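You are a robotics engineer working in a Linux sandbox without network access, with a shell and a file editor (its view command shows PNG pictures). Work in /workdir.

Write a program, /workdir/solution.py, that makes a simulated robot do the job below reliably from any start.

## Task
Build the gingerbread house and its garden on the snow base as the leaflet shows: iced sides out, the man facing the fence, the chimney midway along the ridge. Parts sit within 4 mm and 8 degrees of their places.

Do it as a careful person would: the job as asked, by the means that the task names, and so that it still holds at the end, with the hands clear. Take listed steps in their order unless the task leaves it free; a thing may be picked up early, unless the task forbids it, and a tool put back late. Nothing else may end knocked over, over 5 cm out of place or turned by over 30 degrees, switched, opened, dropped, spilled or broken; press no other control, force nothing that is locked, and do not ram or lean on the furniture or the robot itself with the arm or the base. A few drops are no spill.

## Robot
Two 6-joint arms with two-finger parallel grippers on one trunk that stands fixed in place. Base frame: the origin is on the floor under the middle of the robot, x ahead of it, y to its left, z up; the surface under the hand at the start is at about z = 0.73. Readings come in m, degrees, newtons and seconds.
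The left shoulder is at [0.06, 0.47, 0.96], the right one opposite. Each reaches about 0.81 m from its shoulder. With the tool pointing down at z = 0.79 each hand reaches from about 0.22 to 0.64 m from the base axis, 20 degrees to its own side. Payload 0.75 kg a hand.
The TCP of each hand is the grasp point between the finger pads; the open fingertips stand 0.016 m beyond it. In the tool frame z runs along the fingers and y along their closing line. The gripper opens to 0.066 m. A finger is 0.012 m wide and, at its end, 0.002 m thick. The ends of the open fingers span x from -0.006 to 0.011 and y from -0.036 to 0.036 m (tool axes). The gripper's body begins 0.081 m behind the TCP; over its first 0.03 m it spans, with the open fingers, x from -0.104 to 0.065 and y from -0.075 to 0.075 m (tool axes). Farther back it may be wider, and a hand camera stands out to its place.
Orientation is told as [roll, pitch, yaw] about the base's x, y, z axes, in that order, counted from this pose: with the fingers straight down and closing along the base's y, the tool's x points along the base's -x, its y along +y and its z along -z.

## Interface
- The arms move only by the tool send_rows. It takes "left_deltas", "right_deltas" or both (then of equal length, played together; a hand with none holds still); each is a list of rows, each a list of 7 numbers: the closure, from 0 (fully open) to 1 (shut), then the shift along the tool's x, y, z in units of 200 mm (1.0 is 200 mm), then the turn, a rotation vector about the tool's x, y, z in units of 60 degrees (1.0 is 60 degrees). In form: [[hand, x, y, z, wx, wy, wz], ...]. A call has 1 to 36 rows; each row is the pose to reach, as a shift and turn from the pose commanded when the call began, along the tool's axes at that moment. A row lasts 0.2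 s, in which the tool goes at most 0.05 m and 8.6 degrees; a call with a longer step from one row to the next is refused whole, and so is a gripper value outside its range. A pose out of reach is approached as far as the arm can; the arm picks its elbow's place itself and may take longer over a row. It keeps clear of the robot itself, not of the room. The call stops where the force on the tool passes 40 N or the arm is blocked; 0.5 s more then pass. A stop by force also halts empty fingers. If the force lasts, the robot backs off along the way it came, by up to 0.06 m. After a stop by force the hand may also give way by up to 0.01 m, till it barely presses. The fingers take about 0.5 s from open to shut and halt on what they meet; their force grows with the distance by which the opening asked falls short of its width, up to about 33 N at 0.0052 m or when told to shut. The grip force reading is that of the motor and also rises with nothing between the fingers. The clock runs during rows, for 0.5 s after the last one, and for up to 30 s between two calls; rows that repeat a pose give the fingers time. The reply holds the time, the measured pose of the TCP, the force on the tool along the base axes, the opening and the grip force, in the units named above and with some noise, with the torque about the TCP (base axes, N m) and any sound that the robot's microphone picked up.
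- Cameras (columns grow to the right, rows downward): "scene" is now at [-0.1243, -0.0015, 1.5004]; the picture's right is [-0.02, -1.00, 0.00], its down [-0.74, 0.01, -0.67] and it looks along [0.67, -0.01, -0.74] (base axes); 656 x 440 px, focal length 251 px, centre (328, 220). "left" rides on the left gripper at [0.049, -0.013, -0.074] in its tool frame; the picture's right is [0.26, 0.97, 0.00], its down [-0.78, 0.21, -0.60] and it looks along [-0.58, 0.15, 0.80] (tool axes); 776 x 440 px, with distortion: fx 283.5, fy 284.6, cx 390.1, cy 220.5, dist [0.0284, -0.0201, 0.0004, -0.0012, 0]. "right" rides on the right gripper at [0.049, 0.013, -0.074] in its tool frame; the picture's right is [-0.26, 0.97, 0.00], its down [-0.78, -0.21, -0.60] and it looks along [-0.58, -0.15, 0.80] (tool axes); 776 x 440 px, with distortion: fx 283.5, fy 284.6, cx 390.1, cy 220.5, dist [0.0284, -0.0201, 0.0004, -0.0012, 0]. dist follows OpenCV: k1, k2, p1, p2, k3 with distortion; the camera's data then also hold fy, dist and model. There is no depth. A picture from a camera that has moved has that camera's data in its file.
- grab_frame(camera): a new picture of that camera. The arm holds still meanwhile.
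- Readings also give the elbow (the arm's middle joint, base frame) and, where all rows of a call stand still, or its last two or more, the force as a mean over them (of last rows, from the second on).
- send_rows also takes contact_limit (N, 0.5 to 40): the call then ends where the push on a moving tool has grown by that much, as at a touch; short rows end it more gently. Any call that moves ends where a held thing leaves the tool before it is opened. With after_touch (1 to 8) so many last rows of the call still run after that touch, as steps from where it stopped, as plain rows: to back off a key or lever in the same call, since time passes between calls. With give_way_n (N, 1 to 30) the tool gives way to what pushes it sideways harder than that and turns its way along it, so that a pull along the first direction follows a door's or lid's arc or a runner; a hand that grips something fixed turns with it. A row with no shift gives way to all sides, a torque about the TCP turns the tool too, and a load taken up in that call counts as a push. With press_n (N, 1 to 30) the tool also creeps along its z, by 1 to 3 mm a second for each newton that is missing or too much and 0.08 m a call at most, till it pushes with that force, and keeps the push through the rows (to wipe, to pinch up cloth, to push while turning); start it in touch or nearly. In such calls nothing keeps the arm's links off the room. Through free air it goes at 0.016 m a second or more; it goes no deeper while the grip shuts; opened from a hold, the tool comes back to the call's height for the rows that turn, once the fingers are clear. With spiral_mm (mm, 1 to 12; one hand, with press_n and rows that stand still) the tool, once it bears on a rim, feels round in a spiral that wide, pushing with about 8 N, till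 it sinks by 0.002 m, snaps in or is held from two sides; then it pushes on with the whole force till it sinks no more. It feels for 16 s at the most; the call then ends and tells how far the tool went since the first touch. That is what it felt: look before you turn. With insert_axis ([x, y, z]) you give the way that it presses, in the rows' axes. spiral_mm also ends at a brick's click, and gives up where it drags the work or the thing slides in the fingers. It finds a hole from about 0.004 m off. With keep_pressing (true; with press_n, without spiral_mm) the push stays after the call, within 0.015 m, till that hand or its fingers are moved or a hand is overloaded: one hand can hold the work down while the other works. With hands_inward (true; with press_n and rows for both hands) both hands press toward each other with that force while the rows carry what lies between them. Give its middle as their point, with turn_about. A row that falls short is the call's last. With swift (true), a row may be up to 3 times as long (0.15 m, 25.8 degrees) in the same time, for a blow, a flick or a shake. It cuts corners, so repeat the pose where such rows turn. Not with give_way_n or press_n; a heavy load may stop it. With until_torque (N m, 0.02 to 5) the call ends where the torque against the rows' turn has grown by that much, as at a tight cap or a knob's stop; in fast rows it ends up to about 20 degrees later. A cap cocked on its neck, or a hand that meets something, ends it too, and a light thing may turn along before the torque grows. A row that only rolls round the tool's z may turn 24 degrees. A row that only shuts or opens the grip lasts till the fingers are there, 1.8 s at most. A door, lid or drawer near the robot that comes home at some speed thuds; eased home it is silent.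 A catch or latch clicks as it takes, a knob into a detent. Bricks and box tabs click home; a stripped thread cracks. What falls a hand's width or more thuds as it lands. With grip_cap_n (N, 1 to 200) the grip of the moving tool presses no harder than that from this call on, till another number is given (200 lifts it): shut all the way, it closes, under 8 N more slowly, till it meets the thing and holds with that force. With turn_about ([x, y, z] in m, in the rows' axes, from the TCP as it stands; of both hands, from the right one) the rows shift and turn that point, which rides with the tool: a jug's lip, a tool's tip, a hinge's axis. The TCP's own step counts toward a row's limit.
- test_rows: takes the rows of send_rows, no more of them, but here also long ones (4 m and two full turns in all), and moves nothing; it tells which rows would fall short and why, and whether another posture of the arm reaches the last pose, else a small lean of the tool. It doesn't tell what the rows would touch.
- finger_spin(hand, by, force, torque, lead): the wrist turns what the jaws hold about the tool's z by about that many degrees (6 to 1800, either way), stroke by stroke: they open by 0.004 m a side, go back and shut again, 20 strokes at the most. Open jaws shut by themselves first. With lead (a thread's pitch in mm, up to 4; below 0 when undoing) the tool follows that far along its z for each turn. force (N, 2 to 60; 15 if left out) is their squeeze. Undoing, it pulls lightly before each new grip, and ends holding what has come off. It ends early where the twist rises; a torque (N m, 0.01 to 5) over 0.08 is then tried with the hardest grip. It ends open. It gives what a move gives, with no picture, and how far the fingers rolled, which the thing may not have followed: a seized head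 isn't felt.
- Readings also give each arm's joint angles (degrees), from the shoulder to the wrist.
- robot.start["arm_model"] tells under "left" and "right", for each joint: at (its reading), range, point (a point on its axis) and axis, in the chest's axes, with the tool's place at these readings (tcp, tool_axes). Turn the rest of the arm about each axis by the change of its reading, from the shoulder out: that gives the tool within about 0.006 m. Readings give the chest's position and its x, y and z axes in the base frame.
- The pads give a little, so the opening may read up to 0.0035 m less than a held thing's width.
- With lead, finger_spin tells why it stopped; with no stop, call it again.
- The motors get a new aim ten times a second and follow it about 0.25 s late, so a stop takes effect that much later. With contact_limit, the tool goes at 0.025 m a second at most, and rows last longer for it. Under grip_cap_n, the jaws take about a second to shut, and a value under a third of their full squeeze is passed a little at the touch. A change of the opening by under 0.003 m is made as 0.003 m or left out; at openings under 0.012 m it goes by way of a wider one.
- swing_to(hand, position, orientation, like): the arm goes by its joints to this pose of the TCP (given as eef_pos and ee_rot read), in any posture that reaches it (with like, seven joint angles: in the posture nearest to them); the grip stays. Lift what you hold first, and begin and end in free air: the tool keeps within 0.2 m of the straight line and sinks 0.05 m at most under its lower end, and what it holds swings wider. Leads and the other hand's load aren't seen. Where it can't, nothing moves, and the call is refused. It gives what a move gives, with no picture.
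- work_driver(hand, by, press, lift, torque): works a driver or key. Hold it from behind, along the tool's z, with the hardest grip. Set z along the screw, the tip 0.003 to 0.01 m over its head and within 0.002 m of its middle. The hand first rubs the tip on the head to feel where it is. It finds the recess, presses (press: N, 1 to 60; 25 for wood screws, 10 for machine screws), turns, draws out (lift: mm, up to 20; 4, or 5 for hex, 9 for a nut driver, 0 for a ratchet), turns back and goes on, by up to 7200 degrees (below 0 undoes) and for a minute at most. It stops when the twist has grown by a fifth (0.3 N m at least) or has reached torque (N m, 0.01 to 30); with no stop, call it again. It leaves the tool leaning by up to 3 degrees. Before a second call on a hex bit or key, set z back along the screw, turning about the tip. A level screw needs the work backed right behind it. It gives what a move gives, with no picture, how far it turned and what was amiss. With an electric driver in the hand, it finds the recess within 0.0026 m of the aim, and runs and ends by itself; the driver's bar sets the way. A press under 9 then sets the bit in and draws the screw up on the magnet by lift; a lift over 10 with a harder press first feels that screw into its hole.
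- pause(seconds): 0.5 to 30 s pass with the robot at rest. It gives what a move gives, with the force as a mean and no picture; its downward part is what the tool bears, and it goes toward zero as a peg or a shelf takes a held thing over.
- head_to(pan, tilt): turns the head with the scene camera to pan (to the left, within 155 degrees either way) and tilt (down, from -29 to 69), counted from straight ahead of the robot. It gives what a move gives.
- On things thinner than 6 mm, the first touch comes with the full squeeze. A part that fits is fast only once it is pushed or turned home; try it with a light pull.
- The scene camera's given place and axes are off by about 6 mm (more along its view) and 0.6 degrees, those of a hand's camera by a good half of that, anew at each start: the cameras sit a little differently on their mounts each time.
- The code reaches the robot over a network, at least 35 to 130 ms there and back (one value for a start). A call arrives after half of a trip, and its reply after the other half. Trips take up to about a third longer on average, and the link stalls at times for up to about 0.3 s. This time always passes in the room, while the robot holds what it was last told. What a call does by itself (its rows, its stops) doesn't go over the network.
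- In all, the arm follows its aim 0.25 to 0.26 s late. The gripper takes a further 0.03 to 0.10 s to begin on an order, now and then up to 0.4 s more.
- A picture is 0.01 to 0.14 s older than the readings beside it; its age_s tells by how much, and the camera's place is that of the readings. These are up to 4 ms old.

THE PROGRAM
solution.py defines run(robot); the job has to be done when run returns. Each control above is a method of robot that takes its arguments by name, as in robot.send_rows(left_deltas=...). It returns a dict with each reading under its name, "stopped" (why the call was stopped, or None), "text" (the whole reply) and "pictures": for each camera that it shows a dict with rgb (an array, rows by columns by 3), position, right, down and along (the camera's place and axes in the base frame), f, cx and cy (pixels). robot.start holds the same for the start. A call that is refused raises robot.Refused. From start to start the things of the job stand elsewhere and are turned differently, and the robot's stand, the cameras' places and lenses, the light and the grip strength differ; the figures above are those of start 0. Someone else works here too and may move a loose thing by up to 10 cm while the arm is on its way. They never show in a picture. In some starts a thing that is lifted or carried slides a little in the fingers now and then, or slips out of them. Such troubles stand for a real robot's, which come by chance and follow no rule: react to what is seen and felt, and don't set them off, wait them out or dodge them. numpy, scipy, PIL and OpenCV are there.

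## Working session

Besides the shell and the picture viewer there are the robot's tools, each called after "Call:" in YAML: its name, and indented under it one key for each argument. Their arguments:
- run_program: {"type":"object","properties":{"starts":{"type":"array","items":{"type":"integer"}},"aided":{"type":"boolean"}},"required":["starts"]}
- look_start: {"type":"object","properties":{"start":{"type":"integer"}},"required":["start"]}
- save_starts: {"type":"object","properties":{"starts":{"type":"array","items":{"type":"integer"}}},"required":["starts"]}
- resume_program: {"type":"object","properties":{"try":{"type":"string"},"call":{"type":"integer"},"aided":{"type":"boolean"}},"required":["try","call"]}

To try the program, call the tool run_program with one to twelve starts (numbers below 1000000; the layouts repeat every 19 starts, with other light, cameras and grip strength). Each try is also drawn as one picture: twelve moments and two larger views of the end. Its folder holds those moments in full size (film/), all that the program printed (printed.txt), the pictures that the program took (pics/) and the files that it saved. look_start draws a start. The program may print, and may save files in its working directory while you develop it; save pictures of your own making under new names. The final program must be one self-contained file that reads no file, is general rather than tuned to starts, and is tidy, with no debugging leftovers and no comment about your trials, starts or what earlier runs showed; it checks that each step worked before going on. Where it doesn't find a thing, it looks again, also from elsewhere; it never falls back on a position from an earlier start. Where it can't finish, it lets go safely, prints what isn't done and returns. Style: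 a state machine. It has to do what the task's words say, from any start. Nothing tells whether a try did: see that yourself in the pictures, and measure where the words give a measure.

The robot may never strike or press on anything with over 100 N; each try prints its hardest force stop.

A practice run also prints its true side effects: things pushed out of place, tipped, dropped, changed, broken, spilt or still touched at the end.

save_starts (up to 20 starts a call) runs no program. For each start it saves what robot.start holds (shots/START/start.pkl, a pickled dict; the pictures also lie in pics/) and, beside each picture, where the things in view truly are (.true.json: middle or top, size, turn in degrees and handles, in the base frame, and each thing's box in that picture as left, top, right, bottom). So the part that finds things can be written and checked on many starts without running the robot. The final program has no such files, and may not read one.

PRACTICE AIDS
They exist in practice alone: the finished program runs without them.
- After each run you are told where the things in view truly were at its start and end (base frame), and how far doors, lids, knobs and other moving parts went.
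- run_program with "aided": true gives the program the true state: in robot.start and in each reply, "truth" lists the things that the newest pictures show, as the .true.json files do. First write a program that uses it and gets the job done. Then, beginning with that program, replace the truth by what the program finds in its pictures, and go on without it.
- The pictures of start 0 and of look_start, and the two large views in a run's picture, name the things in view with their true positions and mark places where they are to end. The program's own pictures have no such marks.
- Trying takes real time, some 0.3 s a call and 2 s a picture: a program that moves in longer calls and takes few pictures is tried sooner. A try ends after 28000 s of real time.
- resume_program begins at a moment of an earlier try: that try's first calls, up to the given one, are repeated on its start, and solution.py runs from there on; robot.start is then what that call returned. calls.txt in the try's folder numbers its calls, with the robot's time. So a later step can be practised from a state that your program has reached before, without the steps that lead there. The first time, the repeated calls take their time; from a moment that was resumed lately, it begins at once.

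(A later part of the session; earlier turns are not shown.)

```bash
cd /workdir; ls; wc -c src/*.py; cat build.sh
```

```text
build.sh
crop.py
dev.py
drops.py
dump.py
exp
fin.py
jumps.py
mont.py
old
pics
res.py
runs
shots
show.py
solution.py
src
start0
sub.py
tmp
tr.py
  5082 src/a_geometry.py
 14990 src/b_shapes.py
 17766 src/c_vision.py
  3705 src/d_belief.py
 13483 src/e_world.py
 10916 src/f_motion.py
 34544 src/g_planning.py
 29921 src/h_builder.py
 11136 src/z_dev.py
141543 total
#!/bin/sh
# build.sh [final] [extra file]
cd /workdir
if [ "$1" = final ]; then cat src/[a-y]_*.py > solution.py; else cat src/[a-z]_*.py $1 > solution.py; fi
python3 -c "import solution"
```

```bash
cd /workdir; cat src/f_motion.py
```

```text
# ---------------------------------------------------------------- driving the arms

TOUCH = 16.0  # N; the joints' friction alone reads less than this


class Dropped(Exception):
    """What a hand held has left it."""


class Blocked(Exception):
    """A move was stopped."""


class NoWay(Blocked):
    """No way was found for a move, so it wasn't begun."""


def read_joints(reply, hand):
    """Joint angles, sharpened by the finer reading of the tool's pose."""
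    q = np.radians(np.delete(reply[hand + "_joint angles"], 2)) * JOINT_SIGNS[hand]
    turned = Rotation.from_euler("xyz", reply[hand + "_ee_rot"], degrees=True).as_matrix()
    tool, model = pose(turned @ FINGERS_DOWN, np.array(reply[hand + "_eef_pos"]) * 1000), forward(hand, q)
    weights = np.repeat([1 / 0.1, 1 / np.radians(0.05)], 3)
    slopes = adjoint(inverse(model)) @ joint_twists(hand, q) * weights[:, None]
    system = np.r_[slopes, np.eye(6) / np.radians(0.04)]
    return q + np.linalg.lstsq(system, np.r_[to_twist(inverse(model) @ tool) * weights, np.zeros(6)])[0]


def lag(hand, q, way):
    """How far each joint's aim must lie from where it is to stop, given its way (-1, 0 or 1)."""
    tool, points, _ = chain(hand, q)
    levers = np.diff([points[1], points[2], points[3], tool[:3, 3]], axis=0) @ spin(Z * q[0])[:, 0]
    load = levers @ (1, 0.7, 0.15) / 1000
    ahead = np.array([0.12, 0.15 - 1.2 * load, -0.15, 0.15, 0.12, 0.1])
    back = np.array([-0.12, -0.35 - 4.0 * load, -0.75, -0.15, -0.24, -0.1])
    return np.radians((ahead + back) / 2 + way * (ahead - back) / 2)


def rows_between(hand, a, b, pace):
    """How many rows (a fraction) the way between two joint poses takes at a pace in mm a row."""
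    distance, angle = gap(forward(hand, a), forward(hand, b))
    return max(distance / pace, angle / 7.0, np.degrees(np.abs(b - a).max()) / 9.0)


def paced(hand, path, pace):
    """Resamples a path of joint poses into rows that start and end gently."""
    marks = np.cumsum([0] + [rows_between(hand, a, b, pace) + 1e-9 for a, b in zip(path, path[1:])])
    ramp = [0.35, 0.7] if marks[-1] > 2.5 else []
    steps = np.array(ramp + [1] * max(1, int(np.ceil(marks[-1] - 2 * sum(ramp)))) + ramp[::-1])
    at = np.cumsum(steps) / steps.sum() * marks[-1]
    return list(np.array([np.interp(at, marks, column) for column in np.array(path).T]).T)


class Rig:
    """Plays joint paths on the robot, making up for the joints' sag and friction."""

    def __init__(self, robot, world):
        self.robot, self.world = robot, world
        self.closure = dict.fromkeys(HANDS, 0.0)
        self.way = {name: np.zeros(6) for name in HANDS}
        self.note(robot.start)
        self.aim = {name: self.resting_aim(hand) for name, hand in world.hands.items()}
        for name, hand in world.hands.items():
            hand.view = View(robot.start["pictures"][name])

    def note(self, reply):
        for name, hand in self.world.hands.items():
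            hand.place_at(read_joints(reply, name))
            hand.opening, hand.squeeze = reply[name + "_opening"] * 1000, reply[name + "_gripper_force"]
            hand.push = np.linalg.norm(reply[name + "_contact_force"])

    def resting_aim(self, hand):
        return hand.joints.read + lag(hand.name, hand.joints.read, self.way[hand.name])

    def aims_for(self, hand, path):
        aims, last, way = [], hand.joints.read.copy(), self.way[hand.name]
        for q in path:
            changed = ((q - last) * way > 0) | (np.abs(q - last) > np.radians(0.12))
            way[changed], last[changed] = np.sign(q - last)[changed], q[changed]
            aims.append(q + lag(hand.name, q, way))
        return aims

    def play(self, paths, free=True, shakes=None, **options):
        """Moves hands through rows of joint poses; in free air it learns from where they stop."""
        if any(q is None for path in paths.values() for q in path):
            raise NoWay("out of reach")
        count = max(len(path) for path in paths.values())
        before = {hand: hand.joints.read for hand in paths}
        aims = {hand: np.array(self.aims_for(hand, path + path[-1:] * (count - len(path))))
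                + (0 if shakes is None else shakes) for hand, path in paths.items()}
        self.send(aims, **options)
        for hand in paths:
            moved = np.abs(hand.joints.read - before[hand]) > np.radians(0.15)
            error = self.resting_aim(hand) - self.aim[hand.name]
            slack = np.abs(lag(hand.name, hand.joints.read, 1) - lag(hand.name, hand.joints.read, -1))
            stuck = np.where(error * self.way[hand.name] < 0, error, error - error.clip(-slack, slack))
            self.aim[hand.name] = self.aim[hand.name] + free * 0.7 * np.where(moved, error, stuck)

    def send(self, aims, **options):
        rows, last = {hand: [] for hand in aims}, {hand: self.aim[hand.name] for hand in aims}
        for step in zip(*aims.values()):
            sizes = [gap(forward(hand.name, last[hand]), forward(hand.name, q)) for hand, q in zip(aims, step)]
            parts = int((np.array(sizes) / (48, 8.2)).max()) + 1
            for hand, q in zip(aims, step):
                rows[hand] += list(np.linspace(last[hand], q, parts + 1)[1:])
                last[hand] = q
        for first in range(0, len(rows[hand]), 36):
            self.call({hand: some[first:first + 36] for hand, some in rows.items()}, **options)

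    def call(self, aims, **options):
        deltas = {}
        for hand, some in aims.items():
            origin = inverse(forward(hand.name, self.aim[hand.name]))
            units = np.repeat([200, np.radians(60)], 3)
            deltas[hand.name + "_deltas"] = [
                [self.closure[hand.name], *(to_twist(origin @ forward(hand.name, q)) / units).tolist()] for q in some]
            self.aim[hand.name] = some[-1]
        try:
            reply = self.robot.send_rows(**deltas, **options)
        except self.robot.Refused as refusal:
            reply = dict(self.robot.pause(seconds=0.5), stopped=str(refusal))
        self.note(reply)
        trouble = reply["stopped"]
        for hand in aims:
            if reply["stopped"] or hand.name + " hand out of reach" in reply["text"]:
                short = gap(forward(hand.name, self.aim[hand.name]), forward(hand.name, self.resting_aim(hand)))
                trouble = trouble or (short[0] > 10 or short[1] > 4) and "the arm fell short"
                self.way[hand.name][:] = 0
                self.aim[hand.name] = self.resting_aim(hand)
        if self.world.holder() and not any(hand.held and hand.grips() for hand in self.world.hands.values()):
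            raise Dropped()
        if trouble:
            raise Blocked(trouble)

    def set_opening(self, hand, opening):
        """The fingers go to this opening during the hand's next move."""
        self.closure[hand.name] = float(np.clip(1 - opening / FULL_OPENING, 0, 1))

    def grip(self, hand, opening, **options):
        self.set_opening(hand, opening)
        self.call({hand: [self.aim[hand.name]]}, **options)

    def line(self, hand, goal, start=None):
        """Joint poses along a straight line of the tool."""
        origin = hand.tool.world() if start is None else start
        count = int(max(np.array(gap(origin, goal)) / (10, 4))) + 1
        path = [hand.solve(blend(origin, goal, k / count)) for k in range(count + 1)]
        path[0] = hand.joints.read if start is None else path[0]
        if any(q is None for q in path) or np.abs(np.diff(path, axis=0)).max() > 1.5:
            raise NoWay("out of reach")
        return path

    def glide(self, hand, goal, pace=12.0, free=True, **options):
        self.play({hand: paced(hand.name, self.line(hand, goal), pace)}, free, **options)

    def feel(self, hand, goal, pace=4.0, free=True):
        """Glides where the finger tips might meet something, and stops if they do."""
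        self.glide(hand, goal, pace, free, contact_limit=TOUCH)
        if hand.push > TOUCH:
            raise Blocked("the finger tips met something")

    def settle(self, hand, tool, point, tolerance, tries=3):
        """Corrects the tool's pose until a point on it is within a tolerance along its axes."""
        for _ in range(tries):
            miss = carry(inverse(tool) @ hand.tool.world(), point) - point
            if (np.abs(miss) < tolerance).all():
                break
            self.feel(hand, tool)

    def step(self, hand, step, rows=1):
        """Turns some joints a little; the others' aims go to the middle of their friction, so that they stay put."""
        before = self.resting_aim(hand)
        self.way[hand.name] = np.sign(step) * (np.abs(step) > np.radians(0.02))
        start = self.aim[hand.name] + self.resting_aim(hand) - before
        self.call({hand: list(np.linspace(start, start + step, rows + 1)[1:])})

    def nudge(self, hand, point, goal, ways, tolerance=0.6):
        """Brings a point on the tool onto a line or plane through a goal by the wrist, whose steps are the finest."""
        across = np.linalg.svd(np.array(ways))[2][len(ways):]
        for _ in range(6):
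            at = carry(hand.tool.world(), point)
            miss, slopes = across @ (goal - at), across @ hand.joints.slopes(at) * (0, 0, 0, 1, 1, 0)
            if np.linalg.norm(miss) < tolerance:
                break
            step = slopes.T @ np.linalg.solve(slopes @ slopes.T + 60 ** 2 * np.eye(len(miss)), miss)
            self.step(hand, 0.7 * step.clip(-0.012, 0.012))

    def sink(self, hand, point, distance):
        """Lowers a point by the shoulder alone, so that it keeps to a true arc."""
        self.step(hand, np.eye(6)[1] * distance / np.linalg.norm(hand.joints.slopes(point)[:, 1]), 4)

    def dip(self, hand, point, goal, beyond):
        """Sinks a point on the tool through a goal."""
        arc, pushes = hand.joints.slopes(goal)[:, 1], 0
        for _ in range(6):
            left = (goal - carry(hand.tool.world(), point)) @ unit(arc)
            pushes += left < 1
            if left < -0.7 * beyond or pushes > 2:
                break
            if left >= 1:
                self.nudge(hand, point, goal, [arc], 0.8)
            self.sink(hand, goal, min(left + beyond, 3.5))

    def look(self, hand):
        hand.view = View(self.robot.grab_frame(camera=hand.name)["pictures"][hand.name])
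        read = backward(hand.name, hand.view.stated @ inverse(camera_mount(hand.name)))
        if read is not None and np.abs(read - hand.joints.read).max() < np.radians(2):
            hand.place_at(read)

    def look_around(self, *pan_and_tilt):
        if pan_and_tilt:
            self.note(self.robot.head_to(pan=pan_and_tilt[0], tilt=pan_and_tilt[1]))
        head = self.world.head
        head.view = View(self.robot.grab_frame(camera="scene")["pictures"]["scene"])
        head.camera.settle(None, head.view.stated, spread((6, 6, 10), 0.6))
        return head
```

```bash
cd /workdir; cat src/h_builder.py
```

```text
# ---------------------------------------------------------------- the state machine

PARKED = {name: shift(250, side * 520, 1050) @ pose(FINGERS_DOWN) for name, side in zip(HANDS, (1, -1))}
HEAD_POSES = ((0, 48), (12, 42), (-12, 54))
GRIP_FORCE = {"wall": 20, "front gable": 20, "back gable": 20, "roof": 20, "lollipop": 12}
LIGHT_GRIP_FORCE = 15
RECKONING_ERRORS = (ArithmeticError, LookupError, TypeError, ValueError)
PAD_STIFFNESS = 5.0  # N/mm; fingers that are told to shut fully meet a thin part with their whole force


def shake(count, degrees):
    """A small circling of the wrist over some rows, which dies away at the end."""
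    phase = np.arange(count) * 2 * np.pi / 4.5
    size = np.radians(degrees) * np.clip((count - 1 - np.arange(count)) / 2, 0, 1)
    return np.outer(size * np.cos(phase), np.eye(6)[3]) + np.outer(size * np.sin(phase), np.eye(6)[4])


def differ(a, b, distance, angle):
    return (np.array(gap(a, b)) > (distance, angle)).any()


class Builder:
    """Each state is a method that does one step, checks it and returns the next state."""

    def __init__(self, robot):
        self.world, self.spots, self.attempts = World(), house() + garden(), Counter()
        self.rig = Rig(robot, self.world)
        self.wanted = self.spot = self.part = self.hand = self.grasp = self.hold = self.variant = self.search = None
        self.passes = self.jams = 0

    def run(self, state):
        while state:
            try:
                state = state()
            except (Blocked, *RECKONING_ERRORS) as trouble:
                print("blocked:", trouble)
                state = self.back_off
            except Dropped:
                state = self.note_drop
        for spot in self.spots:
            if not spot.done:
                print("not done:", spot.name)

    # ---- helpers

    def may(self, attempt, times):
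        """Counts an attempt, and tells whether it is within its allowance."""
        self.attempts[attempt] += 1
        return self.attempts[attempt] <= times

    def again(self, attempt, times):
        """The same for an attempt within the present try at a place."""
        return self.may((attempt, self.wanted, self.wanted.tries), times)

    def travel(self, hand, goal, opening=None):
        """Takes a hand to a pose by a clear way; its fingers narrow at the start or widen at the end."""
        other = self.world.other(hand)
        try:
            path = route(self.rig, hand, goal)
        except Blocked:
            if other.held or goal is PARKED[hand.name]:
                raise
            self.park(other)
            path = route(self.rig, hand, goal)
        widen = opening is not None and opening > hand.opening + 2
        if opening is not None and not widen:
            self.rig.set_opening(hand, opening)
        if differ(hand.tool.world(), goal, 1, 1):
            self.rig.play({hand: paced(hand.name, path, 22.0 if hand.held else 35.0)})
        if widen:
            self.rig.grip(hand, opening)

    def park(self, *hands):
        for hand in sorted(hands, key=lambda hand: -hand.tool.world()[2, 3]):
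            if gap(hand.tool.world(), PARKED[hand.name])[0] > 60:
                self.travel(hand, PARKED[hand.name])

    def withdraw(self, hand, way):
        tool = shift(*way) @ hand.tool.world()
        self.rig.glide(hand, leaned(hand, tool, tool[:3, 3], elbow=26.0)[0], pace=6.0)

    def squeeze(self, hand):
        """Shuts the fingers on the part; tells whether they hold something of its width."""
        force = GRIP_FORCE.get(self.part.name, LIGHT_GRIP_FORCE)
        with suppress(Blocked):
            self.rig.grip(hand, min(hand.grasp.width, 6) - force / PAD_STIFFNESS, grip_cap_n=force)
        return hand.grips() and -7 < hand.opening - hand.grasp.width < 5

    def draw_off(self, hand):
        self.withdraw(hand, -hand.tool.world()[:3, 2] * (hand.grasp.depth(self.part) + 15))

    def let_go(self, hand):
        hand.held = None
        self.rig.grip(hand, hand.grasp.opening)
        self.draw_off(hand)

    def study(self, hands, *things):
        """Takes pictures with the hands' cameras; returns the evidence for each of the things."""
        for hand in hands:
            self.rig.look(hand)
            if not hand.held and hand.opening > 60 and hand.calibrations < 3:
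                hand.calibrations += self.world.calibrate(hand)
        return [self.world.observe(hands, thing, self.world.slacks(thing)) for thing in things]

    def study_seat(self):
        """Looks with both hands' cameras; returns the evidence for the base, each built mate and the part."""
        spot = self.spot
        landmarks = [other.part for other in self.spots if other.done and other in (*spot.mates, *spot.close)]
        return self.study(list(self.world.hands.values()), self.world.base, *landmarks, self.part)

    def peer(self, points, weights, earlier):
        """Looks at weighted points from a side that earlier cameras didn't; returns the hand that looked."""
        world = self.world
        for hand, tool in plan_look(world, points, weights, [camera[:3, 3] for camera in earlier])[:5]:
            with suppress(NoWay):
                self.travel(hand, tool, FULL_OPENING)
                self.study([hand], world.base, *world.racks.values(), world.mat)
                return hand
        raise NoWay("no view of the place")

    def watch(self, tools, place):
        """Sends the idle hand to where it sees the part at a place, clear of the other's poses."""
        for vantage in plan_watch(self.world, self.hand, self.part, place, tools)[:6]:
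            with suppress(NoWay):
                return self.travel(self.world.other(self.hand), vantage, FULL_OPENING)

    def set_pin(self, pin):
        """Lowers a hand's shut finger tips from just over the base into their slot."""
        hand, base, rig = pin.hand, self.world.base, self.rig
        for _ in range(4):
            over = shift(z=9) @ pin.tool(base.world())
            rig.settle(hand, over, TIP, (2, 1, 3))
            rig.nudge(hand, TIP, carry(over, TIP), [Z, base.world()[:3, 0]], 1.0)
            rig.glide(hand, shift(z=-10.5) @ over, pace=4.0, free=False)
            if pin.height(base) < -2:
                return
            rig.glide(hand, shift(z=5) @ over, pace=4.0)
            self.study([hand], base)
        raise Blocked("the finger tips miss the slot")

    def pull_pins(self, pins):
        """Lifts the finger tips out of their slots; where they stick, the shoulder alone pulls on."""
        rig, hands = self.rig, [pin.hand for pin in pins]
        lines = {hand: rig.line(hand, shift(z=35) @ hand.tool.world()) for hand in hands}
        rig.play({hand: paced(hand.name, line, 8.0) for hand, line in lines.items()}, free=False)
        for pin in pins * 2:
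            if pin.height(self.world.base) < 10:
                rig.sink(pin.hand, carry(pin.hand.tool.world(), TIP), -25)
        if min(pin.height(self.world.base) for pin in pins) < 10:
            raise Blocked("the finger tips stick in the slot")

    def obstacles(self, part):
        return Obstacles(scenery(self.world, [part] + [spot.part for spot in self.spot.close if spot.done]))

    def targets(self):
        """The place that is to be filled, and the free ones where its part may stop over."""
        return [self.wanted] + [spot for spot in self.wanted.stopovers if not spot.done]

    def grip_tool(self, back=0.0):
        """The tool's pose for gripping the part, or so far back from it."""
        tool = taking(self.hand, self.part, self.grasp)[0] @ shift(z=-back)
        return leaned(self.hand, tool, tool[:3, 3], elbow=28.0)[0]

    def seat(self, back=0.0):
        """The part's pose so far back from where it is to be let go."""
        return self.world.base.world() @ shift(*self.spot.drift()) @ self.spot.short(self.variant, back)

    def seat_tool(self, back):
        tool = self.seat(back) @ inverse(self.part.local)
        return leaned(self.hand, tool, carry(self.seat(back), self.spot.lead), elbow=24.0)[0]

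    def short_of_seat(self):
        """How far the held part's lead is from its seat: along its way in, and across it."""
        miss = carry(inverse(self.seat()) @ self.part.world(), self.spot.lead) - self.spot.lead
        return -miss @ self.spot.way, np.linalg.norm(np.cross(miss, self.spot.way))

    def hold_changed(self):
        return differ(inverse(self.hold) @ shift(*TIP), inverse(self.part.local) @ shift(*TIP), 4, 8)

    def way_out(self):
        """The direction in which the part comes free."""
        seated = max(self.spot.error(self.part, self.world.base)) < 20
        return -self.part.world()[:3, :3] @ self.spot.way if seated else Z

    def reopen(self, spot, located):
        """Puts a disturbed place back on the list, unless something that is built rests on its part."""
        if not any(other.done and spot in other.mates for other in self.spots):
            spot.done, spot.part.located = False, located

    def onward(self):
        return self.steer if self.world.holder() else self.choose

    # ---- states: getting ready

    def survey(self):
        """Finds the mat, the racks and the base in the head's picture, from another angle if need be."""
        world = self.world
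        if not self.may("survey", 8):
            return self.finish
        self.park(*world.hands.values())
        head = self.rig.look_around(*HEAD_POSES[(self.attempts["survey"] - 1) % len(HEAD_POSES)])
        world.observe([head], world.mat)
        for thing in (*world.racks.values(), world.base):
            if not thing.located or world.observe([head], thing, world.slacks(thing)[:2]) < -2:
                guesses = [shift(x, y) @ thing.local for x, y in disc(0, 0, 75, 8)]
                guesses += [thing.local @ turn(Z, yaw) for yaw in range(0, 360, 20) if thing is world.base or not yaw]
                thing.located = world.hunt([head], thing, guesses, lying(45, 7)) > 5 or thing is not world.base
        if not world.base.located:
            return self.survey
        return self.steer if world.holder() else self.take_bearings

    def take_bearings(self):
        """Learns each arm's errors by looking at its rack and at the base."""
        world = self.world
        for hand, rack in zip(world.hands.values(), world.racks.values()):
            for thing, height, swivel in ((rack, 200, 0), (world.base, 150, 35), (world.base, 110, -35)):
                point = thing.world()[:3, 3] - 45 * unit((thing.centre() - SHOULDER[hand.name]) * (1, 1, 0))
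                built = thing is world.base and any(spot.done for spot in self.spots)
                self.travel(hand, above(hand, point, height + 90 * built, swivel), FULL_OPENING)
                evidence, = self.study([hand], thing)
            if evidence <= 0:
                world.base.located = False
                return self.survey
            self.park(hand)
        return self.choose

    def choose(self):
        """Takes up the leaflet's next step, with the part and the grasp that suit it best."""
        world = self.world
        due = (spot for spot in self.spots if not spot.done and spot.ready())
        spot = self.spot = self.wanted = next((spot for spot in due if spot.tries < spot.most_tries), None)
        if spot is None:
            return self.review if self.may("review", 2) else self.finish
        used = [other.part for other in self.spots if other.done]
        parts = [part for part in world.parts if part.name == spot.kind and part not in used]
        self.part = next((part for part in parts if not part.located and part.searches < 3), None)
        if self.part:
            return self.begin_search
        parts = [part for part in parts if part.located]
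        if parts and differ(world.base.world(), stage(world, spot.hand), 22, 8) and self.may(("slide", spot.hand), 6):
            return self.slide_base
        spot.tries += 1
        self.passes = 0
        plans = [(*plan_pick(world, part, spot, self.obstacles(part)), part) for part in parts]
        _, found, part = min(plans, key=lambda plan: plan[0] - 50 * (plan[2] is spot.part), default=(0, None, None))
        if found is None:
            return self.choose
        spot.part, self.part, (self.hand, self.grasp) = part, part, found
        return self.approach

    def slide_base(self):
        """Turns and shifts the base toward where the hand that builds next can reach all places.

        The finger tips barely bear on it meanwhile, or the mat would come along.
        """
        world, rig = self.world, self.rig
        path, pins = plan_slide(world, stage(world, self.spot.hand), self.spots)
        self.park(*world.hands.values())
        for pin in pins:
            for height in (45, 16):
                self.travel(pin.hand, shift(z=height) @ pin.tool(world.base.world()), 0.0)
                if self.study([pin.hand], world.base)[0] <= 0:
                    return self.survey
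            self.set_pin(pin)
        path = [world.base.world() @ inverse(path[0]) @ base for base in path]
        goal, lifts = path[-1], {pin: shift(z=pin.height(world.base) - pin.point[2]) for pin in pins}
        for _ in range(2):
            moves = {pin.hand: [pin.hand.solve(lifts[pin] @ pin.tool(base)) for base in path] for pin in pins}
            rig.play(moves, free=False)
            world.base.settle(world.mat, inverse(world.mat.world()) @ goal, lying(8, 4))
            if self.study([pin.hand for pin in pins], world.base)[0] <= 0 or not differ(world.base.world(), goal, 8, 3):
                break
            onward = goal @ inverse(world.base.world()) @ path[-1]
            path = [blend(path[-1], onward, share) for share in (0.3, 0.6, 0.9)]
        self.pull_pins(pins)
        evidence, = self.study([pin.hand for pin in pins], world.base)
        self.park(*world.hands.values())
        return self.choose if evidence > 0 else self.survey

    # ---- states: finding a part

    def begin_search(self):
        """Takes hints from the head's picture of where a missing part may be."""
        world, part = self.world, self.part
        cameras = self.search.cameras if part.searches else []
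        part.searches += 1
        self.park(*world.hands.values())
        head = self.rig.look_around()
        for thing in (world.mat, world.base):
            world.observe([head], thing)
        self.search = Search(world, part, self.spots, world.clues(head), cameras)
        return self.scan

    def scan(self):
        """Looks over the likeliest part of the table for a patch of the missing part's colour."""
        search = self.search
        if len(search.cameras) >= 5 * self.part.searches:
            return self.choose
        hand = self.peer(search.points, search.weights, search.cameras)
        return self.examine if search.take_in(self.world.clues(hand)) else self.scan

    def examine(self):
        """Looks at a patch from two more sides, and works out how the part lies there."""
        world, part, spot = self.world, self.part, self.spot
        clues, near = [self.search.clues], self.search.patches[-1]
        points = near + lifted(disc(0, 0, part.radius * 0.4, 8), 4)
        for _ in range(2):
            clues.append(world.clues(self.peer(points, np.ones(len(points)), [clue.camera for clue in clues])))
        part.located = world.identify(part, clues, near, self.search.berths) > 15
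        if not part.located:
            return self.scan
        if max(spot.error(part, world.base)) > 12:
            return self.choose
        part.settle(world.base, inverse(world.base.world()) @ part.world(), spread(2, 3), shift(*part.middle))
        spot.part = part
        return self.inspect

    # ---- states: taking a part

    def approach(self):
        """Looks at the part from some way off and from just over it."""
        world, hand, part = self.world, self.hand, self.part
        giver, before = world.holder(), part.local
        for backs, least in (((45, 25, 8), -3), ((8,), 0)):
            tools = [self.grip_tool(self.grasp.depth(part) + back) for back in backs]
            reachable = (tool for tool in tools if joint_margin(hand.solve(tool)) > -2)
            self.travel(hand, next(reachable, tools[0]), self.grasp.opening)
            things = [part] if giver else [part.parent, part]
            evidence = self.study([hand, giver] if giver else [hand], *things)
            if evidence[-1] <= least and not giver:
                if evidence[0] < -5 and self.may(("survey for", part), 1):
                    return self.survey
                part.located, part.searches = False, 0
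                return self.choose
            if differ(before @ shift(*part.middle), part.local @ shift(*part.middle), 9, 15):
                return self.onward()
        fits = giver or squeezing_in(hand, part, self.grasp, self.obstacles(part)) < np.inf
        return self.grip if fits else self.choose

    def grip(self):
        """Closes on the part, gets it clear and sees how it sits between the fingers."""
        hand, part, grasp, rig = self.hand, self.part, self.grasp, self.rig
        giver, tool, way_out = self.world.holder(), self.grip_tool(), self.way_out()
        rig.feel(hand, tool @ shift(z=-6), pace=5.0)
        if grasp.sink:
            rig.settle(hand, tool @ shift(z=-6), TIP, (2, 1, 3))
            rig.feel(hand, shift(z=-grasp.sink) @ tool, pace=3.0, free=False)
        else:
            rig.feel(hand, tool)
            rig.settle(hand, tool, TIP, (1.5, 1.2, 1.5), 2)
        hand.held, hand.grasp = giver and part, grasp
        if not self.squeeze(hand):
            self.let_go(hand)
            return self.onward()
        planned = grasp.tool @ shift(*TIP)
        slip = to_twist(inverse(planned) @ inverse(part.world()) @ hand.tool.world() @ shift(*TIP))
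        held = planned @ from_twist(slip * ((1, 0, 1, 1, 1, 1) if part.name == "lollipop" else (1, 0, 1, 0, 1, 0)))
        doubt = spread((1.2, 0.3, 1.2), (2, 2, 1) if grasp.final else 5)
        part.settle(hand.tool, shift(*TIP) @ inverse(held), doubt, held)
        hand.held = part
        if giver:
            self.let_go(giver)
        elif grasp.sink:
            self.withdraw(hand, lifting(self.world, hand) * 32)
        else:
            self.withdraw(hand, way_out * (40 if part.name == "lollipop" else max(32, self.spot.depth + 8)))
        self.study([hand, giver] if giver else [hand], part)
        return self.steer

    def steer(self):
        """Decides whether the part can go to its place as it is held."""
        hand = self.hand = self.world.holder()
        self.hold, self.jams = self.part.local, 0
        if self.part.doubted and self.may(("present", self.part, self.wanted.tries, self.passes), 2):
            return self.present
        if not self.again("steer", 10):
            return self.set_down
        hold = Grasp(inverse(self.hold), hand.grasp.width, 0.0)
        for spot in self.targets() if hand.grasp.final else ():
            self.variant = placing(self.world, hand, spot, hold, self.obstacles(self.part))[1]
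            if self.variant is not None:
                self.spot = spot
                return self.bring
        return self.hand_over if self.passes < 6 else self.set_down

    def present(self):
        """Shows a stray part's iced side to the other hand's camera, to be sure which way round it is held."""
        hand, viewer = self.hand, self.world.other(self.hand)
        found = plan_showing(self.world, hand)
        if found:
            self.park(viewer)
            self.travel(hand, found[0])
            self.travel(viewer, found[1], FULL_OPENING)
            self.study([hand, viewer])
            self.part.doubted = self.world.rethink_hold(hand) <= 0 or gap(self.hold, self.part.local)[1] > 90
            self.park(viewer)
        return self.steer

    def hand_over(self):
        """Holds the part out to the other hand, for a better grasp."""
        giver, taker = self.hand, self.world.other(self.hand)
        self.passes += 1
        plans = (plan_handover(self.world, giver, spot, self.obstacles(self.part)) for spot in self.targets())
        found = next(filter(None, plans), None)
        if found is None:
            return self.set_down
        self.park(taker)
        self.travel(giver, found[1] @ inverse(self.part.local))
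        self.hand, self.grasp = taker, found[0]
        return self.approach

    # ---- states: putting a part in its place

    def bring(self):
        """Makes sure that the base is still there, and carries the part to over its place."""
        if self.world.match(self.rig.look_around(), self.world.base, lying(3, 1)).evidence < -5:
            return self.survey
        self.travel(self.hand, self.seat_tool(self.spot.hover))
        return self.post

    def post(self):
        """Sends the idle hand to where it can watch the part go in, and checks how the part is held."""
        world, hand, part, spot = self.world, self.hand, self.part, self.spot
        tools = [self.seat_tool(back) for back in (spot.depth + 6, 0, spot.hover + 40)]
        tools.append(tools[1] @ shift(z=-hand.grasp.depth(part) - 20))
        self.watch(tools, self.seat(spot.depth + 6))
        base_seen, *mates_seen, part_seen = self.study_seat()
        if base_seen <= 0:
            return self.survey
        for mate, seen in zip(spot.mates, mates_seen):
            if seen < -20:
                self.reopen(mate, False)
        if not spot.ready():
            return self.set_down
        if part_seen <= 0 or part.doubted:
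            part_seen = world.rethink_hold(hand)
            part.doubted = gap(self.hold, part.local)[1] > 90
        return self.align if part_seen > 0 and not self.hold_changed() else self.steer

    def align(self):
        """Lines the part up by eye, just short of where it engages."""
        hand, spot, rig = self.hand, self.spot, self.rig
        if spot.hover > spot.depth + 25 and not self.jams:
            rig.glide(hand, self.seat_tool(spot.hover - 5), pace=5.0)
        rig.glide(hand, self.seat_tool(spot.depth + 6), pace=5.0)
        if self.study_seat()[-1] <= 0 or self.hold_changed():
            self.withdraw(hand, self.way_out() * 12)
            return self.steer
        for back in (3, 2.5, 2):
            rig.glide(hand, self.seat_tool(spot.depth + back), pace=3.0)
            if self.short_of_seat()[1] < 2:
                break
        lead, mouth = carry(self.part.local, spot.lead), carry(self.seat(spot.depth), spot.lead)
        if spot.kind != "lollipop":
            rig.nudge(hand, lead, mouth, [self.seat()[:3, :3] @ spot.way])
            return self.balance if spot.kind == "chimney" else self.insert
        rig.dip(hand, lead, mouth, 3.5)
        left, aside = self.short_of_seat()
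        if left < spot.depth - 1.5 and aside < 4:
            return self.balance
        return self.align if self.again("dip", 8) else self.steer

    def insert(self):
        """Eases the part home in short pushes with a slight shake, and sees whether it is home."""
        hand, spot, rig = self.hand, self.spot, self.rig
        stalls, left = 0, self.short_of_seat()[0]
        while left > 0.7 and stalls < 2:
            entering = left > spot.depth - 4 or stalls
            path = paced(hand.name, rig.line(hand, self.seat_tool(max(left - 8, -1.5))), 1.0 if entering else 2.5)
            path += path[-1:] * 6 * stalls
            rig.play({hand: path}, False, shake(len(path), (0.3 + 0.15 * (self.jams + stalls)) * bool(entering)))
            before, left = left, self.short_of_seat()[0]
            stalls = stalls + 1 if left > before - 3 else 0
        self.world.belief.loosen(self.world.base, lying(0.7, 0.3))
        if self.study_seat()[-1] < -3:
            self.withdraw(hand, self.way_out() * (spot.depth + 6))
            return self.steer
        self.jams += 1
        left = self.short_of_seat()[0]
        engaged = left < spot.depth - 4
        if left < 2.5 or engaged and self.jams > 4:
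            return self.release
        if self.jams > 4:
            self.withdraw(hand, self.way_out() * 15)
            return self.steer
        return self.insert if engaged and self.jams % 2 else self.align

    def balance(self):
        """Lowers a part that nothing guides (chimney, lollipop) to just over its seat, and keeps it centred."""
        hand, rig = self.hand, self.rig
        for _ in range(5):
            left = self.short_of_seat()[0]
            if left < 1:
                break
            rig.sink(hand, self.seat()[:3, 3], min(left, 3.0))
            rig.nudge(hand, self.part.local[:3, 3], self.seat()[:3, 3], [Z], 0.8)
        if self.study_seat()[-1] < -3 or self.short_of_seat()[0] > self.spot.depth - 4:
            self.withdraw(hand, Z * (self.spot.depth + 6))
            return self.steer
        rig.nudge(hand, self.part.local[:3, 3], self.seat()[:3, 3], [Z])
        return self.release

    def release(self):
        """Opens the fingers as far as there is room; if they are caught between two parts, it tries higher up."""
        hand, part, width = self.hand, self.part, self.hand.grasp.width
        obstacles = Obstacles(scenery(self.world, [part]))
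        opening = next((width + more for more in (14, 11)
                        if obstacles.clearance(gripper(hand.tool.world(), width + more)) > 2), width + 7)
        hand.held = None
        self.rig.grip(hand, opening)
        if hand.opening < min(opening - 3, width + 4) and self.again("open", 2):
            self.squeeze(hand)
            self.withdraw(hand, self.way_out() * 6)
            return self.release
        doubt = spread((0.8, 0.8, 0.4), 6) if part.name == "lollipop" else spread(1.2, 2.5)
        part.settle(self.world.base, shift(*self.spot.drift()) @ self.variant, doubt, shift(*self.spot.lead))
        self.draw_off(hand)
        return self.inspect

    def inspect(self):
        """Checks that the part sits as the leaflet shows."""
        part, spot = self.part, self.spot
        part.located, part.searches = self.study_seat()[-1] > 0, 0
        distance, angle = spot.error(part, self.world.base)
        spot.done = spot is self.wanted and part.located and distance < 3.2 and angle < spot.slant
        if not spot.done and part.located and spot.kind == "roof" and distance < 12 and self.again("press", 2):
            return self.press
        if spot.kind == "lollipop" and part.located and spot.slant < angle < 15:
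            spot.let_go[:2, 3] = 0.8 * spot.let_go[:2, 3] - 0.3 * unit(part.local[:2, 2])
        return self.choose

    def press(self):
        """Presses a roof panel that stands proud down onto its pegs."""
        hand, rig = self.world.hands[self.spot.hand], self.rig
        point = carry(self.part.world(), (0, 58, 3))
        tool = above(hand, point, 0.0) @ shift(*-TIP)
        self.travel(hand, shift(z=30) @ tool, 0.0)
        self.study_seat()
        point, before = carry(self.part.world(), (0, 58, 3)), point
        rig.glide(hand, shift(*point - before + 4 * Z) @ tool, pace=6.0)
        goal = carry(self.world.base.world() @ self.spot.local, (0, 58, 3)) - 3 * Z
        path = paced(hand.name, rig.line(hand, shift(*goal - before) @ tool), 2.0)
        rig.play({hand: path + path[-1:] * 6}, False, shake(len(path) + 6, 0.4))
        self.withdraw(hand, 40 * Z)
        self.part.settle(self.world.base, self.spot.local, spread(1.5, 3), shift(*self.spot.lead))
        return self.inspect

    def review(self):
        """Looks the work over from three sides, and takes up again what has been disturbed."""
        world, cameras = self.world, []
        done = [spot for spot in self.spots if spot.done]
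        evidence = np.zeros(len(done))
        for _ in range(3 * bool(done)):
            points = np.array([spot.part.centre() + 12 * Z for spot in done])
            hand = self.peer(points, 1 / (1 + evidence.clip(0) / 10), cameras)
            cameras.append(hand.camera.world())
            evidence += [world.observe([hand], spot.part, world.slacks(spot.part)) for spot in done]
        for spot, seen in zip(done, evidence):
            distance, angle = spot.error(spot.part, world.base)
            if seen < -8 or distance > 4 or angle > spot.slant + 1.5:
                self.reopen(spot, seen > 0)
        return self.finish if all(spot.done for spot in done) else self.choose

    # ---- states: mishaps and the end

    def note_drop(self):
        """Gives up a part that has left the fingers as missing, near where it fell."""
        self.world.lose(self.part)
        for hand in self.world.hands.values():
            hand.held = None
        self.withdraw(self.hand, 25 * Z)
        return self.choose

    def set_down(self):
        """Lowers the held part onto a free patch and lets go of it."""
        hand = self.world.holder()
        found = plan_set_down(self.world, hand)
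        if found is None:
            raise NoWay("no free patch to set the part down on")
        self.travel(hand, shift(z=30) @ found[0])
        self.rig.glide(hand, found[0], pace=4.0, free=False)
        self.world.lose(self.part)
        self.let_go(hand)
        return self.begin_search

    def back_off(self):
        """Draws both hands back from whatever stopped them."""
        if not self.may("mishap", 30):
            return self.finish if self.may("finish", 3) else None
        for hand in self.world.hands.values():
            with suppress(Blocked):
                self.withdraw(hand, 35 * (self.way_out() if hand.held else unit(Z - 2 * hand.tool.world()[:3, 2])))
        return self.onward()

    def finish(self):
        """Lets go of what is still held, and takes the hands clear."""
        if self.world.holder():
            self.set_down()
        self.park(*self.world.hands.values())


def run(robot):
    builder = Builder(robot)
    builder.run(builder.survey)
```

```bash
cd /workdir; grep -n "^def \|^class " src/g_planning.py; sed -n '/^class Pin/,/^def plan_look/p' src/g_planning.py | head -120; cat exp/x_lean.py; cat tmp/sl.py
```

```text
3:def leaned(hand, tool, pivot, most=50.0, elbow=34.0, hinge=None):
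19:def above(hand, point, height, swivel=0.0):
26:def gazing(hand, point, azimuth, elevation, distance, overhand=False):
35:def strain(q):
44:class Obstacles:
66:def scenery(world, but=()):
71:def route(rig, hand, goal):
122:class Spot:
172:def house():
186:def garden():
205:class Grasp:
230:def pinch(tips, bearing, facing):
235:def grasps(spot):
262:def edge_grasps(part):
275:def face_grasps(part):
296:def ball_grasps(part):
307:def crowding(room):
311:def cheapest(options, more):
321:def taking(hand, part, grasp):
327:def reaching(hand, part, grasp):
332:def squeezing_in(hand, part, grasp, obstacles):
339:def lifting(world, hand):
351:def placing(world, hand, spot, grasp, obstacles):
361:def final_grasps(world, hand, spot, obstacles):
367:def plan_pick(world, part, spot, obstacles):
385:def plan_handover(world, giver, spot, obstacles):
423:def plan_showing(world, holder):
444:def plan_set_down(world, hand):
464:def plan_watch(world, worker, part, place, tools):
496:def in_sight(view, solids, points):
503:def plan_look(world, points, weights, earlier=()):
524:class Search:
566:def stage(world, name):
573:def slide_path(world, start, goal, swing):
586:class Pin:
615:def plan_slide(world, goal, spots):
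class Pin:
    """How one hand's shut fingers stand in a slot of the base."""

    def __init__(self, hand, point, flip, tilt, sway):
        self.hand, self.point = hand, point
        self.cost = (tilt / 25) ** 2 + (sway / 10) ** 2
        self.local = (shift(*point) @ turn(X, sway) @ turn(Y, tilt * np.sign(point[0])) @ turn(Z, flip)
                      @ pose(FINGERS_DOWN) @ shift(*-TIP))

    def tool(self, base):
        return leaned(self.hand, base @ self.local, carry(base, self.point), 40.0, 42.0)[0]

    def height(self, base):
        """How far the finger tips are over the base's top."""
        return carry(inverse(base.world()) @ self.hand.tool.world(), TIP)[2]

    def rate(self, path, built):
        """Adds the cost of following the base, on which the built parts stand."""
        self.tools = [self.tool(base) for base in path]
        joints = [self.hand.solve(tool) for tool in self.tools]
        self.cost += max(strain(q) for q in joints)
        if self.cost < np.inf:
            in_base = [inverse(base) @ tool for base, tool in zip(path, self.tools)]
            self.cost += max((tool[1, 2] / 0.25) ** 2 + (tool[0, 2] / 0.5) ** 2 for tool in in_base)
            self.cost += crowding(min(built.clearance(gripper(tool, 0.0), 14) for tool in in_base) - 5)
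            self.cost += np.inf if np.abs(np.diff(joints, axis=0)).max() > 2 else 0
        return self


def plan_slide(world, goal, spots):
    """A path of the base toward a goal, as far as two pins can take it, and those pins."""
    start, options = world.base.world(), []
    placed = [(spot.part.local, [spot.part.hull]) for spot in spots if spot.done]
    built = Obstacles(placed + [(shift(z=-100), [world.base.hull])])
    free = {side: [point for point in points if built.clearance([(shift(*point), FINGERS[1][:1])]) > 0]
            for side, points in PINS.items()}
    wanted = wrap(heading(goal) - heading(start))
    for share in (1, 0.75, 0.5, 0.33, 0.2, -0.4):
        if abs(wanted * share) > 115 or share < 0 and abs(wanted) < 130:
            continue
        path = slide_path(world, start, goal, wanted * share)
        few = [path[k] for k in np.linspace(0, len(path) - 1, 4).astype(int)]
        for side in (-1, 1):
            left, right = (sorted((Pin(hand, point, flip, tilt, sway).rate(few, built) for point in free[s]
                                   for flip in (0, 180) for tilt in (0, 15, 30) for sway in (0, 12)),
                                  key=lambda pin: pin.cost)[:8]
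                           for hand, s in zip(world.hands.values(), (side, -side)))
            for a, b in ((a, b) for a in left for b in right if a.cost + b.cost < np.inf):
                room = min(Obstacles(gripper(one, 0.0)).clearance(gripper(two, 0.0), 50)
                           for one, two in zip(a.tools, b.tools))
                cost = a.cost + b.cost + crowding((room - 20) / 3) + 12 * (1 - share)
                options.append((cost + 300 / np.linalg.norm(a.point - b.point), len(options), path, (a, b)))
    if not options or min(options)[0] == np.inf:
        raise NoWay("the base is out of reach")
    return min(options)[2:]



PARTIAL = True
_taking = taking
def taking(hand, part, grasp):
    tool, lean = _taking(hand, part, grasp)
    if 'gable' in part.name and grasp.give and part.parent.name == 'plate rack' and part.parent.world()[0, 3] < 510:
        tool = part.world() @ grasp.tool; pivot = carry(tool, TIP); axis = unit(np.cross(pivot - SHOULDER[hand.name], Z))
        hinge = part.world()[:3, 0]; tool = turn_about(pivot, hinge * np.sign(hinge @ axis), 20) @ tool
    if LOG['states'][-1][0] == 'grip' and 'gable' in part.name: NOTES.append('lean %.0f' % gap(tool, part.world() @ grasp.tool)[1])
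    return tool, lean
def dev_setup(b):
    for s in b.spots:
        if not ('wall' in s.name or 'gable' in s.name or s.name == 'left forked tree half'): s.tries = s.most_tries
    b.attempts['review'] = 2
import sys; sys.path.insert(0,'/workdir')
from dev import *
np.set_printoptions(precision=0,suppress=True,linewidth=200)
for run in sys.argv[1:]:
    R=Run(run); st=R.L['states']; C=R.calls; print('==',run)
    def pos(n,step,name):
        while 0<n<=len(C):
            t=[t for t in C[n-1][2].get('truth') or [] if name in t['name']] if C[n-1][0]=='grab_frame' else []
            if t: return np.r_[np.array(t[0]['centre'][:2])*1000,t[0]['yaw']]
            n+=step
        return np.zeros(3)
    for k,s in enumerate(st[:-1]):
        if s[0]!='slide_base': continue
        a,b=s[2],st[k+1][2]
        both=[n for n in range(a+1,b+1) if 'left_deltas' in C[n-1][1] and 'right_deltas' in C[n-1][1]][:-1]
        F=[np.array([C[n-1][2][h+'_contact_force'] for h in HANDS]) for n in both]
        print(a,'base',pos(a,-1,'snow'),pos(b,-1,'snow'),'man moved',pos(b,-1,'bread man')-pos(a,-1,'bread man'),*['%d z%s h%s'%(n,f[:,2],np.linalg.norm(f[:,:2],axis=1)) for n,f in zip(both,F)],st[k+1][0])
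```

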